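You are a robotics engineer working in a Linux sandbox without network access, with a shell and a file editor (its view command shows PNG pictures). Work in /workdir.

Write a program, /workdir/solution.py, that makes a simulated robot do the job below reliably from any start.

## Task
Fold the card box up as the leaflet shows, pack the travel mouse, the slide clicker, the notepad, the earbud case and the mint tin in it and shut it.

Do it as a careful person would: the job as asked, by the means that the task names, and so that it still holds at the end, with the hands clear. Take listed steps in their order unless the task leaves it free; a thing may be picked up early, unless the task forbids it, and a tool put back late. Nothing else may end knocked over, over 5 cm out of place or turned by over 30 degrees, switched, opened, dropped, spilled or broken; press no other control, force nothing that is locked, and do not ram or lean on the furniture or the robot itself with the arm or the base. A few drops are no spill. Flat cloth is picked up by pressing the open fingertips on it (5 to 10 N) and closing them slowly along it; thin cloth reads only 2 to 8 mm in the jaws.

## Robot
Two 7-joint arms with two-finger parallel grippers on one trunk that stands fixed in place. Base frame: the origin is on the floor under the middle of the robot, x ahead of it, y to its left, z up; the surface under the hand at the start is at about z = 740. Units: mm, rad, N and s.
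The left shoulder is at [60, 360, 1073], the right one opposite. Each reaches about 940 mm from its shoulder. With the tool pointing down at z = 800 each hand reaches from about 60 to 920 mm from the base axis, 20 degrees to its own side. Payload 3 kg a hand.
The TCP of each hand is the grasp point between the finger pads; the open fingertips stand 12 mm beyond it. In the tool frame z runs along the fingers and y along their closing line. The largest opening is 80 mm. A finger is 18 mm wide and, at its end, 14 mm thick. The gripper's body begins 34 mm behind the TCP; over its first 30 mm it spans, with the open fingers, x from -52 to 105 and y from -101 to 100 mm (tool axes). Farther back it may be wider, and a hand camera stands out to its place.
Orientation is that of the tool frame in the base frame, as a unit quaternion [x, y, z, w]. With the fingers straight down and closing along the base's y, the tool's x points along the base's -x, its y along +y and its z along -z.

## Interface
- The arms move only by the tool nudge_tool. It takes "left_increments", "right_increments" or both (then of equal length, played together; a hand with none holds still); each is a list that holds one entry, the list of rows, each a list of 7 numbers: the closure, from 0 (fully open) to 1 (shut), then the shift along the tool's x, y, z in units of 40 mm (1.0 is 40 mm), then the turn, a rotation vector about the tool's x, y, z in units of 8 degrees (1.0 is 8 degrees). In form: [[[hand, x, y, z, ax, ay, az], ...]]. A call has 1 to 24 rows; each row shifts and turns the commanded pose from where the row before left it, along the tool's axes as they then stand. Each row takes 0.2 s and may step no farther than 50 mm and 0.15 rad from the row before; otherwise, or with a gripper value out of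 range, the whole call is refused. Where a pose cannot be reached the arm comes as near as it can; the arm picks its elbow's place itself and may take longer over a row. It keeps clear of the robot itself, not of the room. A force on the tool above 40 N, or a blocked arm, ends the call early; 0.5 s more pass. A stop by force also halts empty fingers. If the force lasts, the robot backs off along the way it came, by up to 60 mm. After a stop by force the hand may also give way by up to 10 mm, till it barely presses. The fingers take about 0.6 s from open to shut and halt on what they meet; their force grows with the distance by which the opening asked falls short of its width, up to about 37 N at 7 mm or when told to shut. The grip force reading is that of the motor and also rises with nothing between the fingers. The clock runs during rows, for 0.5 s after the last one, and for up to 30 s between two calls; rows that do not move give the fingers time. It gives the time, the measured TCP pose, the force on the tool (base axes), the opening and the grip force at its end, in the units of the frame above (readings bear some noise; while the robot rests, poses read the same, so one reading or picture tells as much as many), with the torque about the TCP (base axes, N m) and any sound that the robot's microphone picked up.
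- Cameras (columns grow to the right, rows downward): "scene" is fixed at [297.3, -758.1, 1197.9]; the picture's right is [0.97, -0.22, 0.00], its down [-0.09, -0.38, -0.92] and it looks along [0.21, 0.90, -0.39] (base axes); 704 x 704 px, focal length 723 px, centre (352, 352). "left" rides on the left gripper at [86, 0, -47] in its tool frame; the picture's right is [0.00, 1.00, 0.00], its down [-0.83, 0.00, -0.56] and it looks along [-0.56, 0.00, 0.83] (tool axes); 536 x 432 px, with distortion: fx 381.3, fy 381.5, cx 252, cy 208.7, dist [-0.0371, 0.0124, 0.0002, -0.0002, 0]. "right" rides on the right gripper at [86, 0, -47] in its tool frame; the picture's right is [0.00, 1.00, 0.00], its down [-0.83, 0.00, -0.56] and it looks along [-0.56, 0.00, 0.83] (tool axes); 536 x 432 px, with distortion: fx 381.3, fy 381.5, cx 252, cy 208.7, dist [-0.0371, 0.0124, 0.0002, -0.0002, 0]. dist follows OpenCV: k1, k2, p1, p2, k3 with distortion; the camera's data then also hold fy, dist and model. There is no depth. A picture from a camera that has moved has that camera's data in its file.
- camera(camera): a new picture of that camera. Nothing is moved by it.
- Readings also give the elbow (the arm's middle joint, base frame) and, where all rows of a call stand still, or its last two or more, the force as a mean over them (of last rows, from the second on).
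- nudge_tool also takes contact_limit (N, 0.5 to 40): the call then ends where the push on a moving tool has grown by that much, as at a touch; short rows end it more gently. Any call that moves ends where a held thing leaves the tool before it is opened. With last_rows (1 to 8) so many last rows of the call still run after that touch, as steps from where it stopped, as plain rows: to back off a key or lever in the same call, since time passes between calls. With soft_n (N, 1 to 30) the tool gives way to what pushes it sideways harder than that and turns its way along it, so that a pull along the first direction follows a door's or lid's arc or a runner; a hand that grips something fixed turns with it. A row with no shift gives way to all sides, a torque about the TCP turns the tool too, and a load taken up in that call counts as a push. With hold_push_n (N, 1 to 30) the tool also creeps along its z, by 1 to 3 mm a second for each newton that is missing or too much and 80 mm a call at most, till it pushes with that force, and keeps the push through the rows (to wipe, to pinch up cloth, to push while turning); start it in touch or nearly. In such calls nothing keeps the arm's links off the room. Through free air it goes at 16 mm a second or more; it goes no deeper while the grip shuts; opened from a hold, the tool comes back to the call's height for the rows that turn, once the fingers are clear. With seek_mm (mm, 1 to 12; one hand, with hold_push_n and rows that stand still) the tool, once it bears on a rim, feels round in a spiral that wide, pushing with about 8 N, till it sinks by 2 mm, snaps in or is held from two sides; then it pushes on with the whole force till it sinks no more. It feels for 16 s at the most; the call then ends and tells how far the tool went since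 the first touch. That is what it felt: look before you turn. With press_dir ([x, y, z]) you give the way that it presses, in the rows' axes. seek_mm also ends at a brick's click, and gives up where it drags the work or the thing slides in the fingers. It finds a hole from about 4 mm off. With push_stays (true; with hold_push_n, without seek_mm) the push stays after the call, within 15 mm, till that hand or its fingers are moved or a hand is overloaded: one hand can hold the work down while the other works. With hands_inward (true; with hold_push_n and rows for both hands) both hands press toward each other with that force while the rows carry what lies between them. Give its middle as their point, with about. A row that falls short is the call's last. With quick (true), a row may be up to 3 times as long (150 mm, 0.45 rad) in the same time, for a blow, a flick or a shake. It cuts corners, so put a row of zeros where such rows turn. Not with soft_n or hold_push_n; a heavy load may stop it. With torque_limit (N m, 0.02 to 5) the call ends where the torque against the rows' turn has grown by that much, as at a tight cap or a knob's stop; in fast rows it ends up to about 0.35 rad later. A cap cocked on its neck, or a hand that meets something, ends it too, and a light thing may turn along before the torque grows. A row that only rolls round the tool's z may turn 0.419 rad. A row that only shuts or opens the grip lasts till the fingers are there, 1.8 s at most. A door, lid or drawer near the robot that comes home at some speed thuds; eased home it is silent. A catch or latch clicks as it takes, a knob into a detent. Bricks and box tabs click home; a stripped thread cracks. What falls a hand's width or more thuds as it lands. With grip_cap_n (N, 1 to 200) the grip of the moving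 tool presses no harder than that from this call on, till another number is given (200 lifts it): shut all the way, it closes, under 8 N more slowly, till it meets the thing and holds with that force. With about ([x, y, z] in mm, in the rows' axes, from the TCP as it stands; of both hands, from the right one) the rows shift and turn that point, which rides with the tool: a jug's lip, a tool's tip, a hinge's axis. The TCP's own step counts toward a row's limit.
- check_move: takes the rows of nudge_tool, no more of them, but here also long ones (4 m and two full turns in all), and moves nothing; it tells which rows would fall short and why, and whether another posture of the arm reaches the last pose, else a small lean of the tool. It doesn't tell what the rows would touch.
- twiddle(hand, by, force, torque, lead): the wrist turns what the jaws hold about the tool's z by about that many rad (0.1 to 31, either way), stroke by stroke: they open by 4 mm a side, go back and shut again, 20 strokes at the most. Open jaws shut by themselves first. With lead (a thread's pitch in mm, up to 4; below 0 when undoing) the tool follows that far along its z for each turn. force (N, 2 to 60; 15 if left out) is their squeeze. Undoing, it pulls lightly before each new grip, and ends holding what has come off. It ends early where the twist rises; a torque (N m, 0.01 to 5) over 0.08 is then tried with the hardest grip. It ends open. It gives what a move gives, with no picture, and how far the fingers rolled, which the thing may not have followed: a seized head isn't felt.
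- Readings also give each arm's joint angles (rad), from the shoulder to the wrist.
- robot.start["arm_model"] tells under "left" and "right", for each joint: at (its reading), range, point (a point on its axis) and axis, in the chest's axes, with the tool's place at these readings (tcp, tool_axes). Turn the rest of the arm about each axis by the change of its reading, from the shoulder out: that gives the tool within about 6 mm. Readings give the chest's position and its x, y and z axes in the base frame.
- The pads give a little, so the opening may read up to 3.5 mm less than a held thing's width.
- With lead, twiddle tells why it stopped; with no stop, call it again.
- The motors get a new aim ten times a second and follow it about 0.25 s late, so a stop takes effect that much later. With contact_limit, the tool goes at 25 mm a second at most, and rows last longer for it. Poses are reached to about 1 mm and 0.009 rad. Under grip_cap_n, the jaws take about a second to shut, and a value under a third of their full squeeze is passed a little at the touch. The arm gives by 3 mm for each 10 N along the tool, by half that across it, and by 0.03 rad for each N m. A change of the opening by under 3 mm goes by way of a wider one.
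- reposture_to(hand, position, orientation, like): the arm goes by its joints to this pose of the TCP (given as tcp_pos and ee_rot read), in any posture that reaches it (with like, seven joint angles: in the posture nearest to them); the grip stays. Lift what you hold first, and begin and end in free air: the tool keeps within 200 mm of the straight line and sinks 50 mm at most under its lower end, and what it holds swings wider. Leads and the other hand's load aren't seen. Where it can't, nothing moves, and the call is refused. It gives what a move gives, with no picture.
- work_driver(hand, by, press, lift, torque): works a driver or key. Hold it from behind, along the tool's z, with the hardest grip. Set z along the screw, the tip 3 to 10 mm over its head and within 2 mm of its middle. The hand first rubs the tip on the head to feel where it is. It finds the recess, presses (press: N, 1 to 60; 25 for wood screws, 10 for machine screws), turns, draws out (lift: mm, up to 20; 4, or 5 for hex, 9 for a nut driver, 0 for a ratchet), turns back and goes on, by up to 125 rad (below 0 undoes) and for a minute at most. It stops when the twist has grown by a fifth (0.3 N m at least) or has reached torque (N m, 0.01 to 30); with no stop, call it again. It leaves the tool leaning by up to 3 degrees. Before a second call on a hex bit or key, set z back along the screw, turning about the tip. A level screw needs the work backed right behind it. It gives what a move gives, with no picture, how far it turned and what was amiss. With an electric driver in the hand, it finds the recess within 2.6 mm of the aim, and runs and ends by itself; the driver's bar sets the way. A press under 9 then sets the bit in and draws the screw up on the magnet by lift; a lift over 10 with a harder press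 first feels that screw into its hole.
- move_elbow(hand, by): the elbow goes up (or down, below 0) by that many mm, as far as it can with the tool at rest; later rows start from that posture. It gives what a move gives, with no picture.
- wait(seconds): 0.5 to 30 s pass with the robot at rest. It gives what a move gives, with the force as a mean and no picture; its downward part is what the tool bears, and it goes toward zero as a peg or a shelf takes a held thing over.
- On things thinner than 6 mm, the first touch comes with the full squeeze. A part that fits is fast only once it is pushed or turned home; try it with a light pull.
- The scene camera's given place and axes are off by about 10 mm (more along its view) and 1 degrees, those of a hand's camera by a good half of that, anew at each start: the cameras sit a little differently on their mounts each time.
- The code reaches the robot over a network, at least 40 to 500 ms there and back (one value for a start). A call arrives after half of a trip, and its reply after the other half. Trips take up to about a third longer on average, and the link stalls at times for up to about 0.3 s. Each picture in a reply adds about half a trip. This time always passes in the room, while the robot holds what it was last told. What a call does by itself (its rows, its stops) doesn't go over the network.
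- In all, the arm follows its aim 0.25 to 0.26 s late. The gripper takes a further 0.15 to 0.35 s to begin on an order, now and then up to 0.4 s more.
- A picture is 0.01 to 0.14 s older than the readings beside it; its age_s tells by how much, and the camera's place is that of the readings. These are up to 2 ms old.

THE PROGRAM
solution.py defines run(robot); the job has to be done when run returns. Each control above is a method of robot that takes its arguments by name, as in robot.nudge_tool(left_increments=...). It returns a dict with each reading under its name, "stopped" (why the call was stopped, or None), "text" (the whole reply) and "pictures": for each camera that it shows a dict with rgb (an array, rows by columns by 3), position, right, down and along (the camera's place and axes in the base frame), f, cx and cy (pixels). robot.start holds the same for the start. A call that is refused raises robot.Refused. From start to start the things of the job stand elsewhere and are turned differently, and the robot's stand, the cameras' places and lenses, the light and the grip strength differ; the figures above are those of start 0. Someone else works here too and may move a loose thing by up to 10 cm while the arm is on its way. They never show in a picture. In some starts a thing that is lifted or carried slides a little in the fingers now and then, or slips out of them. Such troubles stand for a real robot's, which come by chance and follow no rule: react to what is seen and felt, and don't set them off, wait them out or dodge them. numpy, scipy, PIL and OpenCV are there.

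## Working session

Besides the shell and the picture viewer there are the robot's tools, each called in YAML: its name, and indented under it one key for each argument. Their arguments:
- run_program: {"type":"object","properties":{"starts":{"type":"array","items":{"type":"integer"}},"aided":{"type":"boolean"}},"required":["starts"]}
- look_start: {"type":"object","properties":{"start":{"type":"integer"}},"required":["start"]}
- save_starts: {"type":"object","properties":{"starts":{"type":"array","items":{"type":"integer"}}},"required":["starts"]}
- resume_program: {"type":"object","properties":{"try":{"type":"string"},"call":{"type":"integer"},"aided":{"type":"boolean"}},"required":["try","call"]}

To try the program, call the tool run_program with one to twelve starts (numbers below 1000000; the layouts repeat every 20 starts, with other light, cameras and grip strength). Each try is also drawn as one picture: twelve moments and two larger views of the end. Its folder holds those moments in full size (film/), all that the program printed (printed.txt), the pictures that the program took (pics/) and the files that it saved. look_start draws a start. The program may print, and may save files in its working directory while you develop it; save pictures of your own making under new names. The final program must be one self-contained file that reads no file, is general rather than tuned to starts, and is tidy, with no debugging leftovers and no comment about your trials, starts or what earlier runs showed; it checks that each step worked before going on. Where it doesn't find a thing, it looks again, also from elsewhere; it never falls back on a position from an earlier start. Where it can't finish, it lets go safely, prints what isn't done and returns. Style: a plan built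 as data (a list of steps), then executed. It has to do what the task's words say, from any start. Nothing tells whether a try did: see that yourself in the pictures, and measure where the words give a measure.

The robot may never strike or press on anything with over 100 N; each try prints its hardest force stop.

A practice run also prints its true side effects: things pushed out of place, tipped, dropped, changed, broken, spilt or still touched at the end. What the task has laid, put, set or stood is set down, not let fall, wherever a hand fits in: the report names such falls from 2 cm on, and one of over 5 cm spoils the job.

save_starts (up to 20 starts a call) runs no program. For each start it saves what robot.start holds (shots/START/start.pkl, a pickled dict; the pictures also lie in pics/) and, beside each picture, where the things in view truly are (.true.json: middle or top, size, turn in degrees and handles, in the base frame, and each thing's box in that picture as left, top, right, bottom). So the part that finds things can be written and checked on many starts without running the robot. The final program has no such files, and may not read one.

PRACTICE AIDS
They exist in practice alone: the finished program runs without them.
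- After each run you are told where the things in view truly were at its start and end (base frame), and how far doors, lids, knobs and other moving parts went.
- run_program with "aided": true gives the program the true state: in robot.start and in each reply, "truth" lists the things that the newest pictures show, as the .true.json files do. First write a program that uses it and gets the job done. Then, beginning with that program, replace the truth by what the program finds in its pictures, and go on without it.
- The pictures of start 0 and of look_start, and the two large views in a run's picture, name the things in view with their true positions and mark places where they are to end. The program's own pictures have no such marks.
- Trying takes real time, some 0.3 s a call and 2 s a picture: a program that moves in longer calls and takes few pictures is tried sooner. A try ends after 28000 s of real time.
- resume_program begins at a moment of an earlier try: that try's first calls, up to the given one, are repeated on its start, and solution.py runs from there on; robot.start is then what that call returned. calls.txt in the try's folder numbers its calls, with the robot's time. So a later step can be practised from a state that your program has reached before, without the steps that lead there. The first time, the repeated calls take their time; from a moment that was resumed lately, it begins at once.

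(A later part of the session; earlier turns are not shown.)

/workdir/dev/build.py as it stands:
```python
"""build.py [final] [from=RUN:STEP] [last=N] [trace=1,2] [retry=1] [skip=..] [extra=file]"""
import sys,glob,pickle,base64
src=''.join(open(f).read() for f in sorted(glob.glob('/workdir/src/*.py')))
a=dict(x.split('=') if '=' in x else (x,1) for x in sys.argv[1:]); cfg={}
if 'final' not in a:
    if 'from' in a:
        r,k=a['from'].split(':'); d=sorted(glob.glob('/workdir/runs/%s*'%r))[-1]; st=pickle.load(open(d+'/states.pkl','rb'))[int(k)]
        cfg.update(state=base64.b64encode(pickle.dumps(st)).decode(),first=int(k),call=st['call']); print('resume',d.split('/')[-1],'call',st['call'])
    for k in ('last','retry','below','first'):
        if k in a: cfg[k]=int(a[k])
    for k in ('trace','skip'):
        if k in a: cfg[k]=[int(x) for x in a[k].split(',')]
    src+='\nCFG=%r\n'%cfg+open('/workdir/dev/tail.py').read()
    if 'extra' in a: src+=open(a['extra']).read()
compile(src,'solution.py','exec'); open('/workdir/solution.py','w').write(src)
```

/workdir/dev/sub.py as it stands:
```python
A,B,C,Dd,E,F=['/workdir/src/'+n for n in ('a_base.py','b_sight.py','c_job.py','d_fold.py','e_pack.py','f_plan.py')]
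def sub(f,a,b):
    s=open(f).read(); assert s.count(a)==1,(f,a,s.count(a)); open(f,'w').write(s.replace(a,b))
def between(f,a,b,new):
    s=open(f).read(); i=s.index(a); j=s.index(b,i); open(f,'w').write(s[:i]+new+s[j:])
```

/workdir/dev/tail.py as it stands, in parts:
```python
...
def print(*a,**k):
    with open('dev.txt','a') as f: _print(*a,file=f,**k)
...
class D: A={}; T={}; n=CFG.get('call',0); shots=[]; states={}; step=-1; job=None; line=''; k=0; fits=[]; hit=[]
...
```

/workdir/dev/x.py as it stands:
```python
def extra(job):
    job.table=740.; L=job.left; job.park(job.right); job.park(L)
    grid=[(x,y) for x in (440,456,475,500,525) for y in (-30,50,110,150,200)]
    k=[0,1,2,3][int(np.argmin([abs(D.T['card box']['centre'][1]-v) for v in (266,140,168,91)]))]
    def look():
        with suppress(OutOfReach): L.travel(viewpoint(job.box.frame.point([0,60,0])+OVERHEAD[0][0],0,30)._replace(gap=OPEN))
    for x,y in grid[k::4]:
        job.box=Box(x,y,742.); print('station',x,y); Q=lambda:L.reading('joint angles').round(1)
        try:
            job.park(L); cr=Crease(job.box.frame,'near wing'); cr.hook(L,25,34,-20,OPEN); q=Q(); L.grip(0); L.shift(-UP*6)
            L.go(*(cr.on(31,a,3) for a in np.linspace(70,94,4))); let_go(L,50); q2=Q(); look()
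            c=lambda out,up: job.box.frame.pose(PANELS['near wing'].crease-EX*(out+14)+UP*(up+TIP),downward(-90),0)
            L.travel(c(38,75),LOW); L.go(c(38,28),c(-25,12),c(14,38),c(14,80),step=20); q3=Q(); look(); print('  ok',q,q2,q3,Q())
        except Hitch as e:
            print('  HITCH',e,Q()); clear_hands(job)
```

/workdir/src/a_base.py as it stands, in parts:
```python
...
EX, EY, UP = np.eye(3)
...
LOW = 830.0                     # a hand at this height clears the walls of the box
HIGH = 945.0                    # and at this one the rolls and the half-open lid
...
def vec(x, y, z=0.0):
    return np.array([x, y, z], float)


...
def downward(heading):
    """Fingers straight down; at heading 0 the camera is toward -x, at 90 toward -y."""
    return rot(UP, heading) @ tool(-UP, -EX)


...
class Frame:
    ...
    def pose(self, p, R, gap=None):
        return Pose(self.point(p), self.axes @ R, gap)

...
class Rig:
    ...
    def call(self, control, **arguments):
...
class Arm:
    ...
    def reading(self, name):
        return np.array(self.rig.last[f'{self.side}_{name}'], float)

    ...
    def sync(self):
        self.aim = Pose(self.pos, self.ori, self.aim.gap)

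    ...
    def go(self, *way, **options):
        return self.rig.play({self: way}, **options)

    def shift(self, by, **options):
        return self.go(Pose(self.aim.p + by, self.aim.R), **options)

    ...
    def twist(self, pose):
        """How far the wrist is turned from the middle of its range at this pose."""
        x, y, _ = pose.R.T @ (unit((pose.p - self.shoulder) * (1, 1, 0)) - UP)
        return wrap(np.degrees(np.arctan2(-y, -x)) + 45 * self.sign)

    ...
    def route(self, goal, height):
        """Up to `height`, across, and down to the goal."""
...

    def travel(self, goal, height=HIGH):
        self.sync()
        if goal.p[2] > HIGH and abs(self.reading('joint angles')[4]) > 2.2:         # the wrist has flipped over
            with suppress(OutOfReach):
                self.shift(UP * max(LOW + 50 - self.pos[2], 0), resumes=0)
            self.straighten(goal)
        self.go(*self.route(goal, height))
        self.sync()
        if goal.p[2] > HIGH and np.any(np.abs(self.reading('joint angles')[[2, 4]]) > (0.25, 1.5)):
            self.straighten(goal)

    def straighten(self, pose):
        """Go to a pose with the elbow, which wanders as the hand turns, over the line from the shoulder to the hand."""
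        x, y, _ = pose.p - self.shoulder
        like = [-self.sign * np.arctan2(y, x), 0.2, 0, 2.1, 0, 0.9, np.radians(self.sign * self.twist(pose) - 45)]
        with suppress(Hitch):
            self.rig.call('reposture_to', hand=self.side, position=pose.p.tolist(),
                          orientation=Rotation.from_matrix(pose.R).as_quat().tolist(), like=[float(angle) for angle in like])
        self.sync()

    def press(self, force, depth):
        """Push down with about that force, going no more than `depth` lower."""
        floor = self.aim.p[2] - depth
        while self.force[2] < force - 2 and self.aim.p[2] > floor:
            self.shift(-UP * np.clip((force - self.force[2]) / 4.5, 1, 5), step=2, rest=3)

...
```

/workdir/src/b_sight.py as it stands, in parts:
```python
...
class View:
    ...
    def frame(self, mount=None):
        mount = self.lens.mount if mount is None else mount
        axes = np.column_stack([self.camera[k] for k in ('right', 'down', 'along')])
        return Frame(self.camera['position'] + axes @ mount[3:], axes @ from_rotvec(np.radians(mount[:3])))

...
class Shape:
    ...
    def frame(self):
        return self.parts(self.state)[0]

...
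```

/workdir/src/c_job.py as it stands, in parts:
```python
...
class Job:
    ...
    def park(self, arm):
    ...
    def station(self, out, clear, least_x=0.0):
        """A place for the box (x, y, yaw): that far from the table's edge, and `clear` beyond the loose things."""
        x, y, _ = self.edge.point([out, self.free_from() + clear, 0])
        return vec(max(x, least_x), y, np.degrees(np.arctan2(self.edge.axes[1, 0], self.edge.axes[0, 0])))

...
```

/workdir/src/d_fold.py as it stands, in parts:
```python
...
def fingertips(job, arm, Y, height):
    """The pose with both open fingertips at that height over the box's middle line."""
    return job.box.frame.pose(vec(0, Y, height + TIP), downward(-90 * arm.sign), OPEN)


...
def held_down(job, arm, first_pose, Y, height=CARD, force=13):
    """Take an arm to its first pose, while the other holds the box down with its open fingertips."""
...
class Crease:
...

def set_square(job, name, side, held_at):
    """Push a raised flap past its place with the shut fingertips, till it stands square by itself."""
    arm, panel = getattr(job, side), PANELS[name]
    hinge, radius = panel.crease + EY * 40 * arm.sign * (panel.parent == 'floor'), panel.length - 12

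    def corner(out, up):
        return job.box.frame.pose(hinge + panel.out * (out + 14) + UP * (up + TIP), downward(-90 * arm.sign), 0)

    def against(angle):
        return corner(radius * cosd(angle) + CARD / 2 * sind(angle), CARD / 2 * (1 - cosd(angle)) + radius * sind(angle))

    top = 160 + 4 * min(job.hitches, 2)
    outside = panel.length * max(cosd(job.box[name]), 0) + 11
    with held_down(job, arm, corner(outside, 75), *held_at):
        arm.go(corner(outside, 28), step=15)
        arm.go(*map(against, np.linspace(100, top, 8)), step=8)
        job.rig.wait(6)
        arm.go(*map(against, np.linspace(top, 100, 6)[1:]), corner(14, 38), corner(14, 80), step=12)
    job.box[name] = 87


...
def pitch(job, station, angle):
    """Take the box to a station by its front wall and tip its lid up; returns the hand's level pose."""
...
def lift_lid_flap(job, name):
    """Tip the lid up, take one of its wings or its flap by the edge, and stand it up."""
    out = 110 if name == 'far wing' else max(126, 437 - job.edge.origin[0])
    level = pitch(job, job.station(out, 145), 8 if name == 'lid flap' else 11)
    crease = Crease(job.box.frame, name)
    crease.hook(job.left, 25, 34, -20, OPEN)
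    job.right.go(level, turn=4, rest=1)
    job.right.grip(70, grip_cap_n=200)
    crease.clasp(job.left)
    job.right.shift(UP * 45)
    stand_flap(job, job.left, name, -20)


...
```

run_program:
  starts: [2,4,10,11]
  aided: true

```text
start 2: the program ran to its end; ended at 223 s after 98 calls; force stops 0; side effects: none; picture: runs/071_start2/film.png
truly, at the start (base frame, mm): card box middle [589.0, 266.0, 741.0], turned -25.0 degrees; travel mouse middle [456.0, -20.0, 754.0], turned 1.0 degrees; card box inside top [590.0, 268.0, 743.0], turned -25.0 degrees; slide clicker middle [491.0, -183.0, 749.0], turned 109.0 degrees; notepad middle [629.0, -151.0, 750.0], turned -101.0 degrees; earbud case middle [726.0, -125.0, 751.0], turned -173.0 degrees; mint tin middle [665.0, -5.0, 749.0], turned 152.0 degrees; black bag roll middle [600.0, -275.0, 822.0], turned -90.0 degrees; blue bag roll middle [505.0, -275.0, 822.0], turned -90.0 degrees; green bag roll middle [695.0, -275.0, 822.0], turned -90.0 degrees; rod middle [600.0, -364.0, 760.0], turned -90.0 degrees; rod middle [600.0, -404.0, 760.0], turned -90.0 degrees; rod rest middle [600.0, -405.0, 751.0], turned 0.0 degrees; rod middle [600.0, -444.0, 760.0], turned -90.0 degrees; card box back wall middle [634.0, 362.0, 741.0], turned to -0.0 degrees (shut 90.0, open 0.0); card box left side middle [479.0, 317.0, 741.0], turned to 0.0 degrees (shut 90.0, open 0.0)
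truly, at the end (base frame, mm): card box middle [589.0, 266.0, 741.0], turned -25.0 degrees; travel mouse middle [456.0, -20.0, 754.0], turned 1.0 degrees; card box inside top [590.0, 268.0, 743.0], turned -25.0 degrees; slide clicker middle [491.0, -183.0, 749.0], turned 109.0 degrees; notepad middle [629.0, -151.0, 750.0], turned -101.0 degrees; earbud case middle [726.0, -125.0, 751.0], turned -173.0 degrees; mint tin middle [665.0, -5.0, 749.0], turned 152.0 degrees; blue bag roll middle [505.0, -275.0, 822.0], turned -90.0 degrees; black bag roll middle [600.0, -275.0, 822.0], turned -90.0 degrees; card box left side middle [479.0, 317.0, 741.0], turned to 0.0 degrees (shut 90.0, open 0.0); card box front wall middle [544.0, 170.0, 741.0], turned to -0.0 degrees (shut 90.0, open 0.0); card box wall top middle [532.0, 144.0, 741.0], turned to -0.0 degrees (shut 90.0, open 0.0); card box left front ear middle [434.0, 220.0, 741.0], turned to -0.0 degrees (shut 90.0, open 0.0); card box back wall middle [634.0, 362.0, 741.0], turned to -0.0 degrees (shut 90.0, open 0.0); card box inner wall middle [521.0, 120.0, 741.0], turned to -0.0 degrees (shut 90.0, open 0.0); card box right side middle [699.0, 215.0, 741.0], turned to 0.0 degrees (shut 90.0, open 0.0)
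truly, parts that move: card box back wall turns from 90 (shut) to 0 (open) degrees: -0 at the start, -0 to -0 on the way, -0 at the end; card box left side turns from 90 (shut) to 0 (open) degrees: 0 at the start, 0 to 0 on the way, 0 at the end; card box left back ear turns from 90 (shut) to 0 (open) degrees: 0 at the start, 0 to 0 on the way, 0 at the end; card box front wall turns from 90 (shut) to 0 (open) degrees: -0 at the start, -0 to -0 on the way, -0 at the end; card box right side turns from 90 (shut) to 0 (open) degrees: 0 at the start, 0 to 0 on the way, 0 at the end; card box right back ear turns from 90 (shut) to 0 (open) degrees: 0 at the start, 0 to 0 on the way, 0 at the end; card box wall top turns from 90 (shut) to 0 (open) degrees: -0 at the start, -0 to -0 on the way, -0 at the end; card box left lid wing turns from 90 (shut) to 0 (open) degrees: 0 at the start, 0 to 0 on the way, 0 at the end
 step -1 hitches []

start 4: the program ran to its end; ended at 203 s after 88 calls; force stops 0; side effects: none; picture: runs/071_start4/film.png
truly, at the start (base frame, mm): card box middle [561.0, 140.0, 741.0], turned 10.0 degrees; travel mouse middle [594.0, -280.0, 754.0], turned -89.0 degrees; card box inside top [560.0, 141.0, 743.0], turned 10.0 degrees; slide clicker middle [479.0, -246.0, 749.0], turned -133.0 degrees; notepad middle [767.0, -244.0, 750.0], turned -78.0 degrees; earbud case middle [742.0, -151.0, 751.0], turned 31.0 degrees; mint tin middle [600.0, -126.0, 749.0], turned 99.0 degrees; blue bag roll middle [505.0, -425.0, 822.0], turned -90.0 degrees; black bag roll middle [600.0, -425.0, 822.0], turned -90.0 degrees; card box right side middle [680.0, 162.0, 741.0], turned to 0.0 degrees (shut 90.0, open 0.0); card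 box front wall middle [580.0, 35.0, 741.0], turned to -0.0 degrees (shut 90.0, open 0.0); card box right front ear middle [699.0, 56.0, 741.0], turned to -0.0 degrees (shut 90.0, open 0.0); card box wall top middle [585.0, 8.0, 741.0], turned to -0.0 degrees (shut 90.0, open 0.0); card box back wall middle [542.0, 244.0, 741.0], turned to -0.0 degrees (shut 90.0, open 0.0); card box right back ear middle [661.0, 266.0, 741.0], turned to 0.0 degrees (shut 90.0, open 0.0); card box inner wall middle [590.0, -19.0, 741.0], turned to 0.0 degrees (shut 90.0, open 0.0)
truly, at the end (base frame, mm): card box middle [561.0, 140.0, 741.0], turned 10.0 degrees; travel mouse middle [594.0, -280.0, 754.0], turned -89.0 degrees; card box inside top [560.0, 141.0, 743.0], turned 10.0 degrees; slide clicker middle [479.0, -246.0, 749.0], turned -133.0 degrees; notepad middle [767.0, -244.0, 750.0], turned -78.0 degrees; earbud case middle [742.0, -151.0, 751.0], turned 31.0 degrees; mint tin middle [600.0, -126.0, 749.0], turned 99.0 degrees; blue bag roll middle [505.0, -425.0, 822.0], turned -90.0 degrees; card box front wall middle [580.0, 35.0, 741.0], turned to -0.0 degrees (shut 90.0, open 0.0); card box wall top middle [585.0, 8.0, 741.0], turned to -0.0 degrees (shut 90.0, open 0.0); card box left side middle [441.0, 118.0, 741.0], turned to 0.0 degrees (shut 90.0, open 0.0); card box left front ear middle [461.0, 12.0, 741.0], turned to -0.0 degrees (shut 90.0, open 0.0); card box inner wall middle [590.0, -19.0, 741.0], turned to 0.0 degrees (shut 90.0, open 0.0); card box back wall middle [542.0, 244.0, 741.0], turned to -0.0 degrees (shut 90.0, open 0.0); card box right side middle [680.0, 162.0, 741.0], turned to 0.0 degrees (shut 90.0, open 0.0); black bag roll middle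 [600.0, -425.0, 822.0], turned -90.0 degrees
truly, parts that move: card box right side turns from 90 (shut) to 0 (open) degrees: 0 at the start, 0 to 0 on the way, 0 at the end; card box front wall turns from 90 (shut) to 0 (open) degrees: -0 at the start, -0 to -0 on the way, -0 at the end; card box right front ear turns from 90 (shut) to 0 (open) degrees: -0 at the start, -0 to -0 on the way, -0 at the end; card box wall top turns from 90 (shut) to 0 (open) degrees: -0 at the start, -0 to -0 on the way, -0 at the end; card box back wall turns from 90 (shut) to 0 (open) degrees: -0 at the start, -0 to -0 on the way, -0 at the end; card box right back ear turns from 90 (shut) to 0 (open) degrees: 0 at the start, 0 to 0 on the way, 0 at the end; card box inner wall turns from 90 (shut) to 0 (open) degrees: 0 at the start, 0 to 0 on the way, 0 at the end; card box lid flap turns from 90 (shut) to 0 (open) degrees: 0 at the start, 0 to 0 on the way, 0 at the end
 step -1 hitches []

start 10: the program ran to its end; ended at 231 s after 91 calls; force stops 0; side effects: none; picture: runs/071_start10/film.png
truly, at the start (base frame, mm): card box middle [549.0, 168.0, 741.0], turned 8.0 degrees; travel mouse middle [509.0, -123.0, 754.0], turned 71.0 degrees; card box inside top [548.0, 170.0, 743.0], turned 8.0 degrees; slide clicker middle [582.0, -250.0, 749.0], turned 136.0 degrees; notepad middle [680.0, -200.0, 750.0], turned -14.0 degrees; earbud case middle [647.0, -71.0, 751.0], turned 41.0 degrees; mint tin middle [770.0, -204.0, 749.0], turned 34.0 degrees; blue bag roll middle [505.0, -375.0, 822.0], turned -90.0 degrees; black bag roll middle [600.0, -375.0, 822.0], turned -90.0 degrees; green bag roll middle [695.0, -375.0, 822.0], turned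 -90.0 degrees; rod middle [600.0, -463.0, 760.0], turned -90.0 degrees; card box right side middle [668.0, 185.0, 741.0], turned to 0.0 degrees (shut 90.0, open 0.0); card box back wall middle [533.0, 273.0, 741.0], turned to -0.0 degrees (shut 90.0, open 0.0); card box front wall middle [564.0, 63.0, 741.0], turned to -0.0 degrees (shut 90.0, open 0.0); card box right back ear middle [653.0, 290.0, 741.0], turned to 0.0 degrees (shut 90.0, open 0.0); card box right front ear middle [684.0, 79.0, 741.0], turned to -0.0 degrees (shut 90.0, open 0.0)
truly, at the end (base frame, mm): card box middle [549.0, 168.0, 741.0], turned 8.0 degrees; travel mouse middle [509.0, -123.0, 754.0], turned 71.0 degrees; card box inside top [548.0, 170.0, 743.0], turned 8.0 degrees; slide clicker middle [582.0, -250.0, 749.0], turned 136.0 degrees; notepad middle [680.0, -200.0, 750.0], turned -14.0 degrees; earbud case middle [647.0, -71.0, 751.0], turned 41.0 degrees; mint tin middle [770.0, -204.0, 749.0], turned 34.0 degrees; blue bag roll middle [505.0, -375.0, 822.0], turned -90.0 degrees; black bag roll middle [600.0, -375.0, 822.0], turned -90.0 degrees; card box back wall middle [533.0, 273.0, 741.0], turned to -0.0 degrees (shut 90.0, open 0.0); card box front wall middle [564.0, 63.0, 741.0], turned to -0.0 degrees (shut 90.0, open 0.0); card box right side middle [668.0, 185.0, 741.0], turned to 0.0 degrees (shut 90.0, open 0.0); card box left side middle [429.0, 151.0, 741.0], turned to 0.0 degrees (shut 90.0, open 0.0); card box wall top middle [568.0, 35.0, 741.0], turned to -0.0 degrees (shut 90.0, open 0.0); card box right back ear middle [653.0, 290.0, 741.0], turned to 0.0 degrees (shut 90.0, open 0.0); card box right front ear middle [684.0, 79.0, 741.0], turned to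 -0.0 degrees (shut 90.0, open 0.0)
truly, parts that move: card box right side turns from 90 (shut) to 0 (open) degrees: 0 at the start, 0 to 0 on the way, 0 at the end; card box back wall turns from 90 (shut) to 0 (open) degrees: -0 at the start, -0 to -0 on the way, -0 at the end; card box front wall turns from 90 (shut) to 0 (open) degrees: -0 at the start, -0 to -0 on the way, -0 at the end; card box right back ear turns from 90 (shut) to 0 (open) degrees: 0 at the start, 0 to 0 on the way, 0 at the end; card box right front ear turns from 90 (shut) to 0 (open) degrees: -0 at the start, -0 to -0 on the way, -0 at the end; card box wall top turns from 90 (shut) to 0 (open) degrees: -0 at the start, -0 to -0 on the way, -0 at the end; card box inner wall turns from 90 (shut) to 0 (open) degrees: 0 at the start, 0 to 0 on the way, 0 at the end; card box lid flap turns from 90 (shut) to 0 (open) degrees: 0 at the start, 0 to 0 on the way, 0 at the end
 step -1 hitches []

start 11: the program ran to its end; ended at 196 s after 86 calls; force stops 0; side effects: none; picture: runs/071_start11/film.png
truly, at the start (base frame, mm): card box middle [546.0, 91.0, 741.0], turned -22.0 degrees; travel mouse middle [514.0, -208.0, 754.0], turned 92.0 degrees; card box inside top [546.0, 93.0, 743.0], turned -22.0 degrees; slide clicker middle [704.0, -172.0, 749.0], turned 70.0 degrees; notepad middle [488.0, -303.0, 750.0], turned 145.0 degrees; earbud case middle [655.0, -278.0, 751.0], turned -31.0 degrees; mint tin middle [767.0, -359.0, 749.0], turned 153.0 degrees; card box back wall middle [586.0, 190.0, 741.0], turned to -0.0 degrees (shut 90.0, open 0.0); blue bag roll middle [505.0, -475.0, 822.0], turned -90.0 degrees; card box left back ear middle [474.0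, 235.0, 741.0], turned to 0.0 degrees (shut 90.0, open 0.0); card box left side middle [434.0, 137.0, 741.0], turned to 0.0 degrees (shut 90.0, open 0.0); card box right back ear middle [698.0, 144.0, 741.0], turned to 0.0 degrees (shut 90.0, open 0.0); card box lid middle [624.0, 283.0, 741.0], turned to 0.0 degrees (shut 90.0, open 0.0); card box right side middle [658.0, 46.0, 741.0], turned to 0.0 degrees (shut 90.0, open 0.0); card box front wall middle [506.0, -7.0, 741.0], turned to -0.0 degrees (shut 90.0, open 0.0); black bag roll middle [600.0, -475.0, 822.0], turned -90.0 degrees
truly, at the end (base frame, mm): card box middle [546.0, 91.0, 741.0], turned -22.0 degrees; travel mouse middle [514.0, -208.0, 754.0], turned 92.0 degrees; card box inside top [546.0, 93.0, 743.0], turned -22.0 degrees; slide clicker middle [704.0, -172.0, 749.0], turned 70.0 degrees; notepad middle [488.0, -303.0, 750.0], turned 145.0 degrees; earbud case middle [655.0, -278.0, 751.0], turned -31.0 degrees; mint tin middle [767.0, -359.0, 749.0], turned 153.0 degrees; card box back wall middle [586.0, 190.0, 741.0], turned to -0.0 degrees (shut 90.0, open 0.0); card box left back ear middle [474.0, 235.0, 741.0], turned to 0.0 degrees (shut 90.0, open 0.0); blue bag roll middle [505.0, -475.0, 822.0], turned -90.0 degrees; card box lid middle [624.0, 283.0, 741.0], turned to 0.0 degrees (shut 90.0, open 0.0); card box left lid wing middle [523.0, 328.0, 741.0], turned to 0.0 degrees (shut 90.0, open 0.0); card box left side middle [434.0, 137.0, 741.0], turned to 0.0 degrees (shut 90.0, open 0.0); card box right back ear middle [698.0, 144.0, 741.0], turned to 0.0 degrees (shut 90.0, open 0.0); card box right lid wing middle [728.0, 244.0, 741.0], turned to 0.0 degrees (shut 90.0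, open 0.0); black bag roll middle [600.0, -475.0, 822.0], turned -90.0 degrees
truly, parts that move: card box back wall turns from 90 (shut) to 0 (open) degrees: -0 at the start, -0 to -0 on the way, -0 at the end; card box left back ear turns from 90 (shut) to 0 (open) degrees: 0 at the start, 0 to 0 on the way, 0 at the end; card box left side turns from 90 (shut) to 0 (open) degrees: 0 at the start, 0 to 0 on the way, 0 at the end; card box right back ear turns from 90 (shut) to 0 (open) degrees: 0 at the start, 0 to 0 on the way, 0 at the end; card box lid turns from 90 (shut) to 0 (open) degrees: 0 at the start, 0 to 0 on the way, 0 at the end; card box right side turns from 90 (shut) to 0 (open) degrees: 0 at the start, 0 to 0 on the way, 0 at the end; card box front wall turns from 90 (shut) to 0 (open) degrees: -0 at the start, -0 to -0 on the way, -0 at the end; card box left lid wing turns from 90 (shut) to 0 (open) degrees: 0 at the start, 0 to 0 on the way, 0 at the end
 step -1 hitches []
```

```bash
cd /workdir; cat runs/071_start{2,4,10,11}/dev.txt | sed 's/(1 is at the shoulder)//' | awk '/^station/{n=0} /^   !/{n++; if(n>1) next} {print}' | cut -c1-170
```

```text
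station 440 -30
  ok [ 0.5  0.2 -0.1  2.7 -2.2  0.1  1. ] [-0.9  0.3  1.2  2.8 -0.6  0.4 -0.6] [-0.7 -0.6  1.6  2.9  1.3  0.7 -1.8] [0.1 0.3 0.5 1.9 0.2 1.5 0.6]
station 440 200
   ! 29 extra:1802  (row 12: joint 4 at its end ; short by 26.0 mm and 0.14 rad)
  HITCH a pose is out of reach [-1.1 -1.3  1.6  3.   1.6  1.3 -2.4]
station 456 150
   ! 34 hook:1041  (row 1: the arm would meet the robot's body; short by 9.0 mm and 0.07 rad)
  HITCH a pose is out of reach [ 1.  -0.1 -1.3  3.  -0.7  0.2 -1.1]
station 475 110
  ok [-1.5 -0.6  2.1  2.8  2.2  0.4 -3.1] [-1.5 -0.4  1.8  2.8  1.   0.5 -2.1] [-0.9 -0.3  1.3  3.   0.9  0.4 -2. ] [-0.1  0.2  0.4  2.   0.1  1.5  0.3]
station 500 50
  ok [ 1.   0.5 -0.7  2.9 -0.4 -0.5 -0.8] [-0.4  0.1  0.6  2.8 -0.2  0.3 -1.2] [-0.1 -0.   0.4  2.9  0.1  0.3 -1.3] [0.  0.3 0.5 1.8 0.1 1.6 0.5]
station 525 -30
  ok [ 1.3  0.6 -0.9  2.7 -0.8 -0.4 -0.2] [-0.3  0.2  0.6  2.6 -0.3  0.4 -0.9] [-0.1  0.1  0.5  2.8 -0.1  0.3 -1. ] [0.1 0.5 0.5 1.5 0.  1.6 0.6]
station 525 200
  ok [-0.5  0.4  0.3  2.9  0.1 -0.4 -1.9] [ 0.2  0.1 -0.3  2.7  0.1  0.3 -1.8] [ 0.3 -0.  -0.4  2.9 -0.   0.3 -1.7] [ 0.2  0.2 -0.   1.8  0.1  1.6  0.1]
end t=223 real 133 table 740.0 
station 440 50
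  ok [-1.2 -0.7  2.1  2.8  2.3  0.4 -2.8] [-1.1 -0.4  1.7  2.9  1.1  0.5 -2. ] [-0.8 -1.   1.6  3.   1.5  1.  -2.1] [-0.   0.1  0.5  2.   0.2  1.5  0.4]
station 456 -30
   ! 27 look:1795  (row 1: joint 5, 6 at its end ; short by 10.0 mm and 0.0 rad)
  ok [ 0.7  0.3 -0.3  2.6 -2.3  0.1  1.1] [ 0.9  0.5 -0.6  2.3 -2.6 -0.6  1.5] [ 0.  -0.1  0.6  2.9  0.2  0.3 -1.1] [0.1 0.3 0.5 1.8 0.1 1.5 0.6]
station 456 200
   ! 37 hook:1041  (row 1: joint 4 at its end ; short by 10.0 mm and 0.087 rad)
  HITCH a pose is out of reach [ 0.9 -0.1 -1.3  3.  -0.6  0.1 -1.3]
station 475 150
  ok [-1.6 -0.6  2.1  2.8  2.2  0.4 -3.2] [-1.6 -0.4  1.8  2.8  1.   0.5 -2.3] [-1.1 -0.3  1.3  3.   0.9  0.4 -2.2] [0.  0.1 0.3 2.  0.1 1.5 0.2]
station 500 110
  ok [ 1.5  0.6 -1.   2.7  2.2  0.3 -3.1] [ 1.5  0.4 -1.2  2.7  0.9  0.5 -2.1] [-0.  -0.1  0.2  3.   0.1  0.2 -1.5] [-0.   0.2  0.4  1.9  0.1  1.6  0.3]
station 525 50
  ok [ 0.8  0.4 -0.6  2.8 -0.3 -0.4 -1. ] [-0.2  0.2  0.4  2.7 -0.2  0.4 -1.2] [-0.1  0.   0.4  2.9 -0.   0.3 -1.3] [0.  0.4 0.4 1.7 0.1 1.6 0.5]
end t=203 real 120 table 740.0 
station 440 110
   ! 14 extra:1802  (row 12: joint 4 at its end ; short by 25.0 mm and 0.122 rad)
  HITCH a pose is out of reach [-0.8 -1.4  1.6  3.   1.6  1.4 -2.1]
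station 456 50
  ok [-1.2 -0.7  2.1  2.8  2.2  0.4 -2.8] [-1.2 -0.4  1.8  2.8  1.   0.5 -2. ] [-0.8 -0.4  1.4  3.   1.   0.4 -1.9] [-0.   0.2  0.5  1.9  0.2  1.5  0.4]
station 475 -30
  ok [-0.5  0.4  0.8  2.7 -2.   0.4  0.6] [-0.9  0.4  1.2  2.7 -0.8  0.5 -0.6] [-0.1 -0.   0.7  2.9  0.1  0.3 -1.1] [0.  0.4 0.6 1.7 0.1 1.5 0.6]
station 475 200
  ok [-1.8 -0.6  2.1  2.8  2.2  0.5 -3.4] [-1.7 -0.5  1.8  2.8  1.1  0.6 -2.5] [-1.3 -0.3  1.3  3.   0.9  0.4 -2.3] [-0.1  0.1  0.3  2.   0.1  1.5  0.2]
station 500 150
  ok [-1.4  0.6  1.   2.7 -2.2  0.4  0.1] [-1.5  0.4  1.2  2.8 -0.9  0.5 -1. ] [ 0.7 -0.1 -0.8  3.  -0.3  0.3 -1.4] [0.  0.2 0.3 1.9 0.1 1.6 0.3]
station 525 110
  ok [ 0.3  0.4 -0.1  2.9 -0.  -0.4 -1.4] [-0.   0.1  0.1  2.7 -0.   0.3 -1.5] [-0.1 -0.   0.2  2.9 -0.   0.3 -1.5] [-0.   0.3  0.4  1.8  0.1  1.6  0.3]
end t=231 real 134 table 740.0 
station 440 150
   ! 14 extra:1802  (row 11: joint 4 at its end ; short by 8.0 mm and 0.035 rad)
  HITCH a pose is out of reach [-0.9 -1.4  1.6  3.   1.6  1.4 -2.3]
station 456 110
   ! 23 hook:1041  (row 1: the arm would meet the robot's body; short by 8.0 mm and 0.052 rad)
  HITCH a pose is out of reach [ 1.3 -0.1 -1.3  3.  -0.7  0.1 -1. ]
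station 475 50
  ok [-0.4  0.3  0.5  2.7 -2.3  0.2  0.8] [-0.7  0.1  0.9  2.8 -0.2  0.3 -1.1] [-0.9 -0.6  1.6  2.9  1.3  0.7 -2.1] [-0.   0.2  0.5  1.9  0.1  1.5  0.4]
station 500 -30
  ok [ 1.4  0.6 -1.   2.7 -0.9 -0.4 -0.1] [-0.3  0.2  0.7  2.7 -0.3  0.4 -0.9] [-0.1  0.   0.6  2.8 -0.   0.3 -1. ] [0.1 0.4 0.5 1.6 0.1 1.6 0.6]
station 500 200
   ! 66 extra:1800  (row 1: joint 6 at its end ; short by 4.0 mm and 0.0 rad)
  ok [-0.4  0.4  0.2  2.9  0.  -0.5 -1.8] [ 0.1  0.1 -0.2  2.8  0.   0.3 -1.7] [ 0.2 -0.1 -0.4  3.  -0.1  0.2 -1.7] [0.1 0.2 0.1 1.9 0.1 1.6 0.2]
station 525 150
  ok [-0.4  0.4  0.4  2.9  0.3 -0.5 -1.9] [ 0.5  0.1 -0.5  2.7  0.2  0.4 -1.7] [ 0.6 -0.  -0.6  2.9 -0.   0.3 -1.5] [ 0.5  0.3 -0.2  1.8  0.2  1.6  0.2]
end t=196 real 113 table 740.0 
```

```bash
cd /workdir; python3 - <<'E'
s=open('dev/x.py').read()
s=s.replace("grid=[(x,y) for x in (440,456,475,500,525) for y in (-30,50,110,150,200)]","grid=[(440,y) for y in (260,275,290,305)]+[(435,285),(446,285),(452,270),(452,250)]+[(478,y) for y in (0,25,80,130,170,230)]")
s=s.replace("k=[0,1,2,3][int(np.argmin([abs(D.T['card box']['centre'][1]-v) for v in (266,140,168,91)]))]","k=int(D.T['card box']['centre'][1]>150)").replace("k::4","k::2")
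s=s.replace("job.park(L); cr=","job.park(L); job.right.travel(job.box.frame.pose(vec(0,-78,45),downward(0),40)); cr=")
s=s.replace("q2=Q(); look()","q2=Q(); job.park(job.right); look(); job.right.travel(fingertips(job,job.right,-78,52),LOW)").replace("q3=Q(); look()","q3=Q(); job.park(job.right); look()")
open('dev/x.py','w').write(s)
E
python3 dev/build.py extra=dev/x.py
```

```text
(no output)
```

run_program:
  starts: [4,10]
  aided: true

```text
start 4: the program ran to its end; ended at 395 s after 142 calls; force stops 0; side effects: none; picture: runs/072_start4/film.png
truly, at the start (base frame, mm): card box middle [561.0, 140.0, 741.0], turned 10.0 degrees; travel mouse middle [594.0, -280.0, 754.0], turned -89.0 degrees; card box inside top [560.0, 141.0, 743.0], turned 10.0 degrees; slide clicker middle [479.0, -246.0, 749.0], turned -133.0 degrees; notepad middle [767.0, -244.0, 750.0], turned -78.0 degrees; earbud case middle [742.0, -151.0, 751.0], turned 31.0 degrees; mint tin middle [600.0, -126.0, 749.0], turned 99.0 degrees; blue bag roll middle [505.0, -425.0, 822.0], turned -90.0 degrees; black bag roll middle [600.0, -425.0, 822.0], turned -90.0 degrees; card box right side middle [680.0, 162.0, 741.0], turned to 0.0 degrees (shut 90.0, open 0.0); card box front wall middle [580.0, 35.0, 741.0], turned to -0.0 degrees (shut 90.0, open 0.0); card box right front ear middle [699.0, 56.0, 741.0], turned to -0.0 degrees (shut 90.0, open 0.0); card box wall top middle [585.0, 8.0, 741.0], turned to -0.0 degrees (shut 90.0, open 0.0); card box back wall middle [542.0, 244.0, 741.0], turned to -0.0 degrees (shut 90.0, open 0.0); card box right back ear middle [661.0, 266.0, 741.0], turned to 0.0 degrees (shut 90.0, open 0.0); card box inner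 wall middle [590.0, -19.0, 741.0], turned to 0.0 degrees (shut 90.0, open 0.0)
truly, at the end (base frame, mm): card box middle [561.0, 140.0, 741.0], turned 10.0 degrees; travel mouse middle [594.0, -280.0, 754.0], turned -89.0 degrees; card box inside top [560.0, 141.0, 743.0], turned 10.0 degrees; slide clicker middle [479.0, -246.0, 749.0], turned -133.0 degrees; notepad middle [767.0, -244.0, 750.0], turned -78.0 degrees; earbud case middle [742.0, -151.0, 751.0], turned 31.0 degrees; mint tin middle [600.0, -126.0, 749.0], turned 99.0 degrees; blue bag roll middle [505.0, -425.0, 822.0], turned -90.0 degrees; card box back wall middle [542.0, 244.0, 741.0], turned to -0.0 degrees (shut 90.0, open 0.0); card box left back ear middle [423.0, 222.0, 741.0], turned to 0.0 degrees (shut 90.0, open 0.0); card box lid middle [523.0, 344.0, 741.0], turned to 0.0 degrees (shut 90.0, open 0.0); card box left side middle [441.0, 118.0, 741.0], turned to 0.0 degrees (shut 90.0, open 0.0); card box left lid wing middle [414.0, 327.0, 741.0], turned to 0.0 degrees (shut 90.0, open 0.0); black bag roll middle [600.0, -425.0, 822.0], turned -90.0 degrees; card box right back ear middle [661.0, 266.0, 741.0], turned to 0.0 degrees (shut 90.0, open 0.0); card box right lid wing middle [632.0, 367.0, 741.0], turned to 0.0 degrees (shut 90.0, open 0.0)
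truly, parts that move: card box right side turns from 90 (shut) to 0 (open) degrees: 0 at the start, 0 to 0 on the way, 0 at the end; card box front wall turns from 90 (shut) to 0 (open) degrees: -0 at the start, -0 to -0 on the way, -0 at the end; card box right front ear turns from 90 (shut) to 0 (open) degrees: -0 at the start, -0 to -0 on the way, -0 at the end; card box wall top turns from 90 (shut) to 0 (open) degrees: -0 at the start, -0 to -0 on the way, -0 at the end; card box back wall turns from 90 (shut) to 0 (open) degrees: -0 at the start, -0 to -0 on the way, -0 at the end; card box right back ear turns from 90 (shut) to 0 (open) degrees: 0 at the start, 0 to 0 on the way, 0 at the end; card box inner wall turns from 90 (shut) to 0 (open) degrees: 0 at the start, 0 to 0 on the way, 0 at the end; card box lid flap turns from 90 (shut) to 0 (open) degrees: 0 at the start, 0 to 0 on the way, 0 at the end
 step -1 hitches []

start 10: the program ran to its end; ended at 392 s after 154 calls; force stops 0; side effects: none; picture: runs/072_start10/film.png
truly, at the start (base frame, mm): card box middle [549.0, 168.0, 741.0], turned 8.0 degrees; travel mouse middle [509.0, -123.0, 754.0], turned 71.0 degrees; card box inside top [548.0, 170.0, 743.0], turned 8.0 degrees; slide clicker middle [582.0, -250.0, 749.0], turned 136.0 degrees; notepad middle [680.0, -200.0, 750.0], turned -14.0 degrees; earbud case middle [647.0, -71.0, 751.0], turned 41.0 degrees; mint tin middle [770.0, -204.0, 749.0], turned 34.0 degrees; blue bag roll middle [505.0, -375.0, 822.0], turned -90.0 degrees; black bag roll middle [600.0, -375.0, 822.0], turned -90.0 degrees; green bag roll middle [695.0, -375.0, 822.0], turned -90.0 degrees; rod middle [600.0, -463.0, 760.0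], turned -90.0 degrees; card box right side middle [668.0, 185.0, 741.0], turned to 0.0 degrees (shut 90.0, open 0.0); card box back wall middle [533.0, 273.0, 741.0], turned to -0.0 degrees (shut 90.0, open 0.0); card box front wall middle [564.0, 63.0, 741.0], turned to -0.0 degrees (shut 90.0, open 0.0); card box right back ear middle [653.0, 290.0, 741.0], turned to 0.0 degrees (shut 90.0, open 0.0); card box right front ear middle [684.0, 79.0, 741.0], turned to -0.0 degrees (shut 90.0, open 0.0)
truly, at the end (base frame, mm): card box middle [549.0, 168.0, 741.0], turned 8.0 degrees; travel mouse middle [509.0, -123.0, 754.0], turned 71.0 degrees; card box inside top [548.0, 170.0, 743.0], turned 8.0 degrees; slide clicker middle [582.0, -250.0, 749.0], turned 136.0 degrees; notepad middle [680.0, -200.0, 750.0], turned -14.0 degrees; earbud case middle [647.0, -71.0, 751.0], turned 41.0 degrees; mint tin middle [770.0, -204.0, 749.0], turned 34.0 degrees; blue bag roll middle [505.0, -375.0, 822.0], turned -90.0 degrees; card box lid flap middle [505.0, 469.0, 741.0], turned to 0.0 degrees (shut 90.0, open 0.0); black bag roll middle [600.0, -375.0, 822.0], turned -90.0 degrees; card box left lid wing middle [409.0, 360.0, 741.0], turned to 0.0 degrees (shut 90.0, open 0.0); card box lid middle [519.0, 373.0, 741.0], turned to 0.0 degrees (shut 90.0, open 0.0); card box right lid wing middle [628.0, 392.0, 741.0], turned to 0.0 degrees (shut 90.0, open 0.0); green bag roll middle [695.0, -375.0, 822.0], turned -90.0 degrees; card box left back ear middle [414.0, 255.0, 741.0], turned to 0.0 degrees (shut 90.0, open 0.0); card box back wall middle [533.0, 273.0, 741.0], turned to -0.0 degrees (shut 90.0, open 0.0)
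truly, parts that move: card box right side turns from 90 (shut) to 0 (open) degrees: 0 at the start, 0 to 0 on the way, 0 at the end; card box back wall turns from 90 (shut) to 0 (open) degrees: -0 at the start, -0 to -0 on the way, -0 at the end; card box front wall turns from 90 (shut) to 0 (open) degrees: -0 at the start, -0 to -0 on the way, -0 at the end; card box right back ear turns from 90 (shut) to 0 (open) degrees: 0 at the start, 0 to 0 on the way, 0 at the end; card box right front ear turns from 90 (shut) to 0 (open) degrees: -0 at the start, -0 to -0 on the way, -0 at the end; card box wall top turns from 90 (shut) to 0 (open) degrees: -0 at the start, -0 to -0 on the way, -0 at the end; card box inner wall turns from 90 (shut) to 0 (open) degrees: 0 at the start, 0 to 0 on the way, 0 at the end; card box lid flap turns from 90 (shut) to 0 (open) degrees: 0 at the start, 0 to 0 on the way, 0 at the end
 step -1 hitches []
```

```bash
cd /workdir; cat runs/072_start*/dev.txt | sed 's/(1 is at the shoulder)//' | awk '/^station/{n=0} /^   !/{n++; if(n>1) next} {print}' | cut -c1-170; grep -h "table 7" runs/070_start{0,5,6,12}/dev.txt | cut -c1-100
```

```text
station 440 275
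  ok [-1.9 -0.7  1.9  2.9  2.1  0.7 -3.5] [-1.8 -0.7  1.8  2.8  1.3  0.8 -2.8] [-1.5 -0.4  1.4  3.   1.   0.4 -2.7] [-0.  -0.   0.1  2.2  0.   1.5  0. ]
station 440 305
   ! 37 extra:1802  (row 2: the arm would meet the robot's body; short by 15.0 mm and 0.0 rad)
  HITCH a pose is out of reach [ 0.5 -0.1 -1.3  3.  -0.6  0.2 -1.7]
station 446 285
   ! 62 extra:1802  (row 1: the arm would meet the robot's body; short by 15.0 mm and 0.0 rad)
  HITCH a pose is out of reach [ 0.4 -0.2 -1.2  3.  -0.8  0.3 -1.5]
station 452 250
  ok [-1.9 -0.7  2.   2.8  2.2  0.6 -3.5] [-1.8 -0.7  1.8  2.8  1.2  0.7 -2.7] [-1.5 -0.3  1.4  3.   1.   0.4 -2.6] [ 0.  -0.   0.1  2.1  0.   1.5  0.1]
station 478 25
  ok [ 1.2  0.5 -0.9  2.9 -0.4 -0.5 -0.6] [-0.3  0.1  0.7  2.8 -0.1  0.3 -1.1] [-0.1 -0.1  0.5  3.   0.2  0.3 -1.3] [-0.1  0.3  0.6  1.8  0.1  1.5  0.5]
station 478 130
  ok [-1.7 -0.6  2.1  2.8  2.3  0.4 -3.2] [-1.5 -0.4  1.8  2.8  1.   0.5 -2.2] [-1.  -0.3  1.3  3.   0.9  0.4 -2.1] [-0.1  0.1  0.4  2.   0.1  1.5  0.3]
station 478 230
   ! 145 extra:1802  (row 2: the arm would meet the robot's body; short by 15.0 mm and 0.0 rad)
  HITCH a pose is out of reach [ 1.  -0.1 -1.4  3.  -0.5  0.1 -1.5]
end t=392 real 193 table 740.0 
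station 440 260
  ok [-1.9 -0.7  1.9  2.9  2.1  0.7 -3.5] [-1.7 -0.7  1.7  2.8  1.3  0.8 -2.8] [-1.6 -0.6  1.5  3.   1.3  0.6 -2.8] [ 0.  -0.   0.1  2.2  0.   1.5  0.1]
station 440 290
  ok [-2.  -0.7  1.9  2.8  2.1  0.7 -3.5] [-1.9 -0.8  1.8  2.8  1.3  0.8 -2.9] [-1.6 -0.3  1.4  3.   0.9  0.4 -2.7] [-0.  -0.   0.1  2.2  0.   1.5  0. ]
station 435 285
  ok [-2.  -0.8  1.9  2.9  2.1  0.8 -3.5] [-1.8 -0.8  1.7  2.8  1.3  0.8 -2.9] [-1.6 -0.4  1.4  3.   1.   0.4 -2.7] [-0.  -0.1  0.1  2.2  0.   1.5  0. ]
station 452 270
  ok [-2.  -0.7  1.9  2.8  2.1  0.7 -3.5] [-1.8 -0.8  1.8  2.8  1.3  0.8 -2.8] [-1.6 -0.3  1.4  3.   1.   0.4 -2.7] [-0.  -0.   0.1  2.2  0.   1.5  0. ]
station 478 0
  ok [ 1.4  0.6 -1.   2.9 -0.7 -0.5 -0.3] [-0.4  0.1  0.7  2.8 -0.2  0.3 -1. ] [-0.1 -0.   0.6  2.9  0.1  0.3 -1.2] [-0.   0.3  0.6  1.8  0.1  1.5  0.6]
station 478 80
  ok [-1.6 -0.6  2.2  2.7  2.3  0.3 -3.1] [-1.5 -0.3  1.9  2.8  0.8  0.4 -2. ] [-0.9 -0.3  1.3  3.   0.8  0.4 -1.9] [-0.   0.2  0.4  1.9  0.1  1.5  0.4]
station 478 170
  ok [-1.7 -0.6  2.1  2.8  2.2  0.5 -3.3] [-1.6 -0.4  1.8  2.8  1.   0.5 -2.3] [-1.2 -0.3  1.3  3.   0.9  0.4 -2.3] [0.  0.1 0.2 2.  0.1 1.5 0.2]
end t=395 real 193 table 740.0 
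  table 739.8 edge 249.0 -0.0 leaf [608. 200.] rolls 3 fit 0.99 things err 2.5
end t=986 real 933 table 740.1 FW90 wt78 iw101 ns89 nfe90 nbe84 fs89 ffe90 fbe84 fw90
  table 740.6 edge 249.0 -0.0 leaf [630.2 282. ] rolls 3 fit 0.98 things err 2.5
end t=951 real 902 table 740.1 FW90 wt78 iw101 ns89 nfe90 nbe84 fs89 ffe90 fbe84 fw91
  table 739.8 edge 247.0 -0.005 leaf [622.2 202. ] rolls 3 fit 0.99 things err 3.8
end t=1006 real 939 table 740.3 FW90 wt77 iw102 ns89 nfe90 nbe84 fs89 ffe90 fbe84 fw90
  table 740.3 edge 251.0 -0.0 leaf [627.5 150. ] rolls 3 fit 0.99 things err 2.9
end t=1260 real 1141 table 740.1 FW89 wt88 iw91 bw86 l45 lf58 ns89 nfe90 nbe89 nw87 fs89 ffe90 fbe89
```

```bash
cd /workdir; cat > /tmp/ed.py <<'E'
exec(open('/workdir/dev/sub.py').read())
between(A,"    def travel(self, goal, height=HIGH):","    def press(self, force, depth):",'''    def travel(self, goal, height=HIGH):
        self.sync()
        if goal.p[2] > HIGH and abs(self.reading('joint angles')[4]) > 2.2:         # the wrist has flipped over
            with suppress(OutOfReach):
                self.shift(UP * max(LOW + 50 - self.pos[2], 0), resumes=0)
            self.reposture(goal)
        self.go(*self.route(goal, height))
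        self.sync()
        if goal.p[2] > HIGH and np.any(np.abs(self.reading('joint angles')[[2, 4]]) > (0.25, 1.5)):
            self.reposture(goal)

    def reposture(self, pose, swung=False):
        """Go to a pose with the elbow, which wanders as the hand turns, over the line from the shoulder to the hand.

        With the elbow `swung` inward instead, the hand can come nearer to the shoulder.
        """
        x, y, _ = pose.p - self.shoulder
        like = np.array([-self.sign * np.arctan2(y, x), 0.2, 0, 2.1, 0, 0.9, np.radians(self.sign * self.twist(pose) - 45)])
        like += swung * np.array([-1.3, -0.7, 1.4, 0.3, 0.5, 0.2, -0.4])
        with suppress(Hitch):
            self.rig.call('reposture_to', hand=self.side, position=pose.p.tolist(),
                          orientation=Rotation.from_matrix(pose.R).as_quat().tolist(), like=like.tolist())
        self.sync()

''')
sub(Dd,'''    out = 110 if name == 'far wing' else max(126, 437 - job.edge.origin[0])
    level = pitch(job, job.station(out, 145), 8 if name == 'lid flap' else 11)
''','''    station = job.station(110, 145) if name == 'far wing' else job.station(126, 145, min(478, job.edge.origin[0] + 192))
    if name == 'near wing' and station[0] < 470:        # the wing would be too near the left shoulder
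        station[1] = max(station[1], 280)
    level = pitch(job, station, 8 if name == 'lid flap' else 11)
    make_room(job, name)
''')
sub(Dd,'''def set_square(job, name, side, held_at):''','''def make_room(job, name):
    """Swing the left elbow aside before the hand goes to the near wing, if that is close to the shoulder."""
    if name == 'near wing' and job.box.state[0] < 510:
        job.left.reposture(job.left.aim, swung=True)


def set_square(job, name, side, held_at):''')
sub(Dd,'''    with held_down(job, arm, corner(outside, 75), *held_at):''','''    make_room(job, name)
    with held_down(job, arm, corner(outside, 75), *held_at):''')
s=open('dev/x.py').read()
s=s.replace("grid=[(440,y) for y in (260,275,290,305)]+[(435,285),(446,285),(452,270),(452,250)]+[(478,y) for y in (0,25,80,130,170,230)]","grid=[(441,y) for y in (265,280,305,330)]+[(446,285),(436,280)]+[(478,y) for y in (-30,30,90,140,190,230)]+[(500,50),(500,150)]")
s=s.replace("cr=Crease","make_room(job,'near wing'); print(Q()); cr=Crease").replace("L.travel(c(38,75)","make_room(job,'near wing'); print(Q()); L.travel(c(38,75)")
open('dev/x.py','w').write(s)
E
python3 /tmp/ed.py; python3 dev/build.py extra=dev/x.py
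```

```text
(no output)
```

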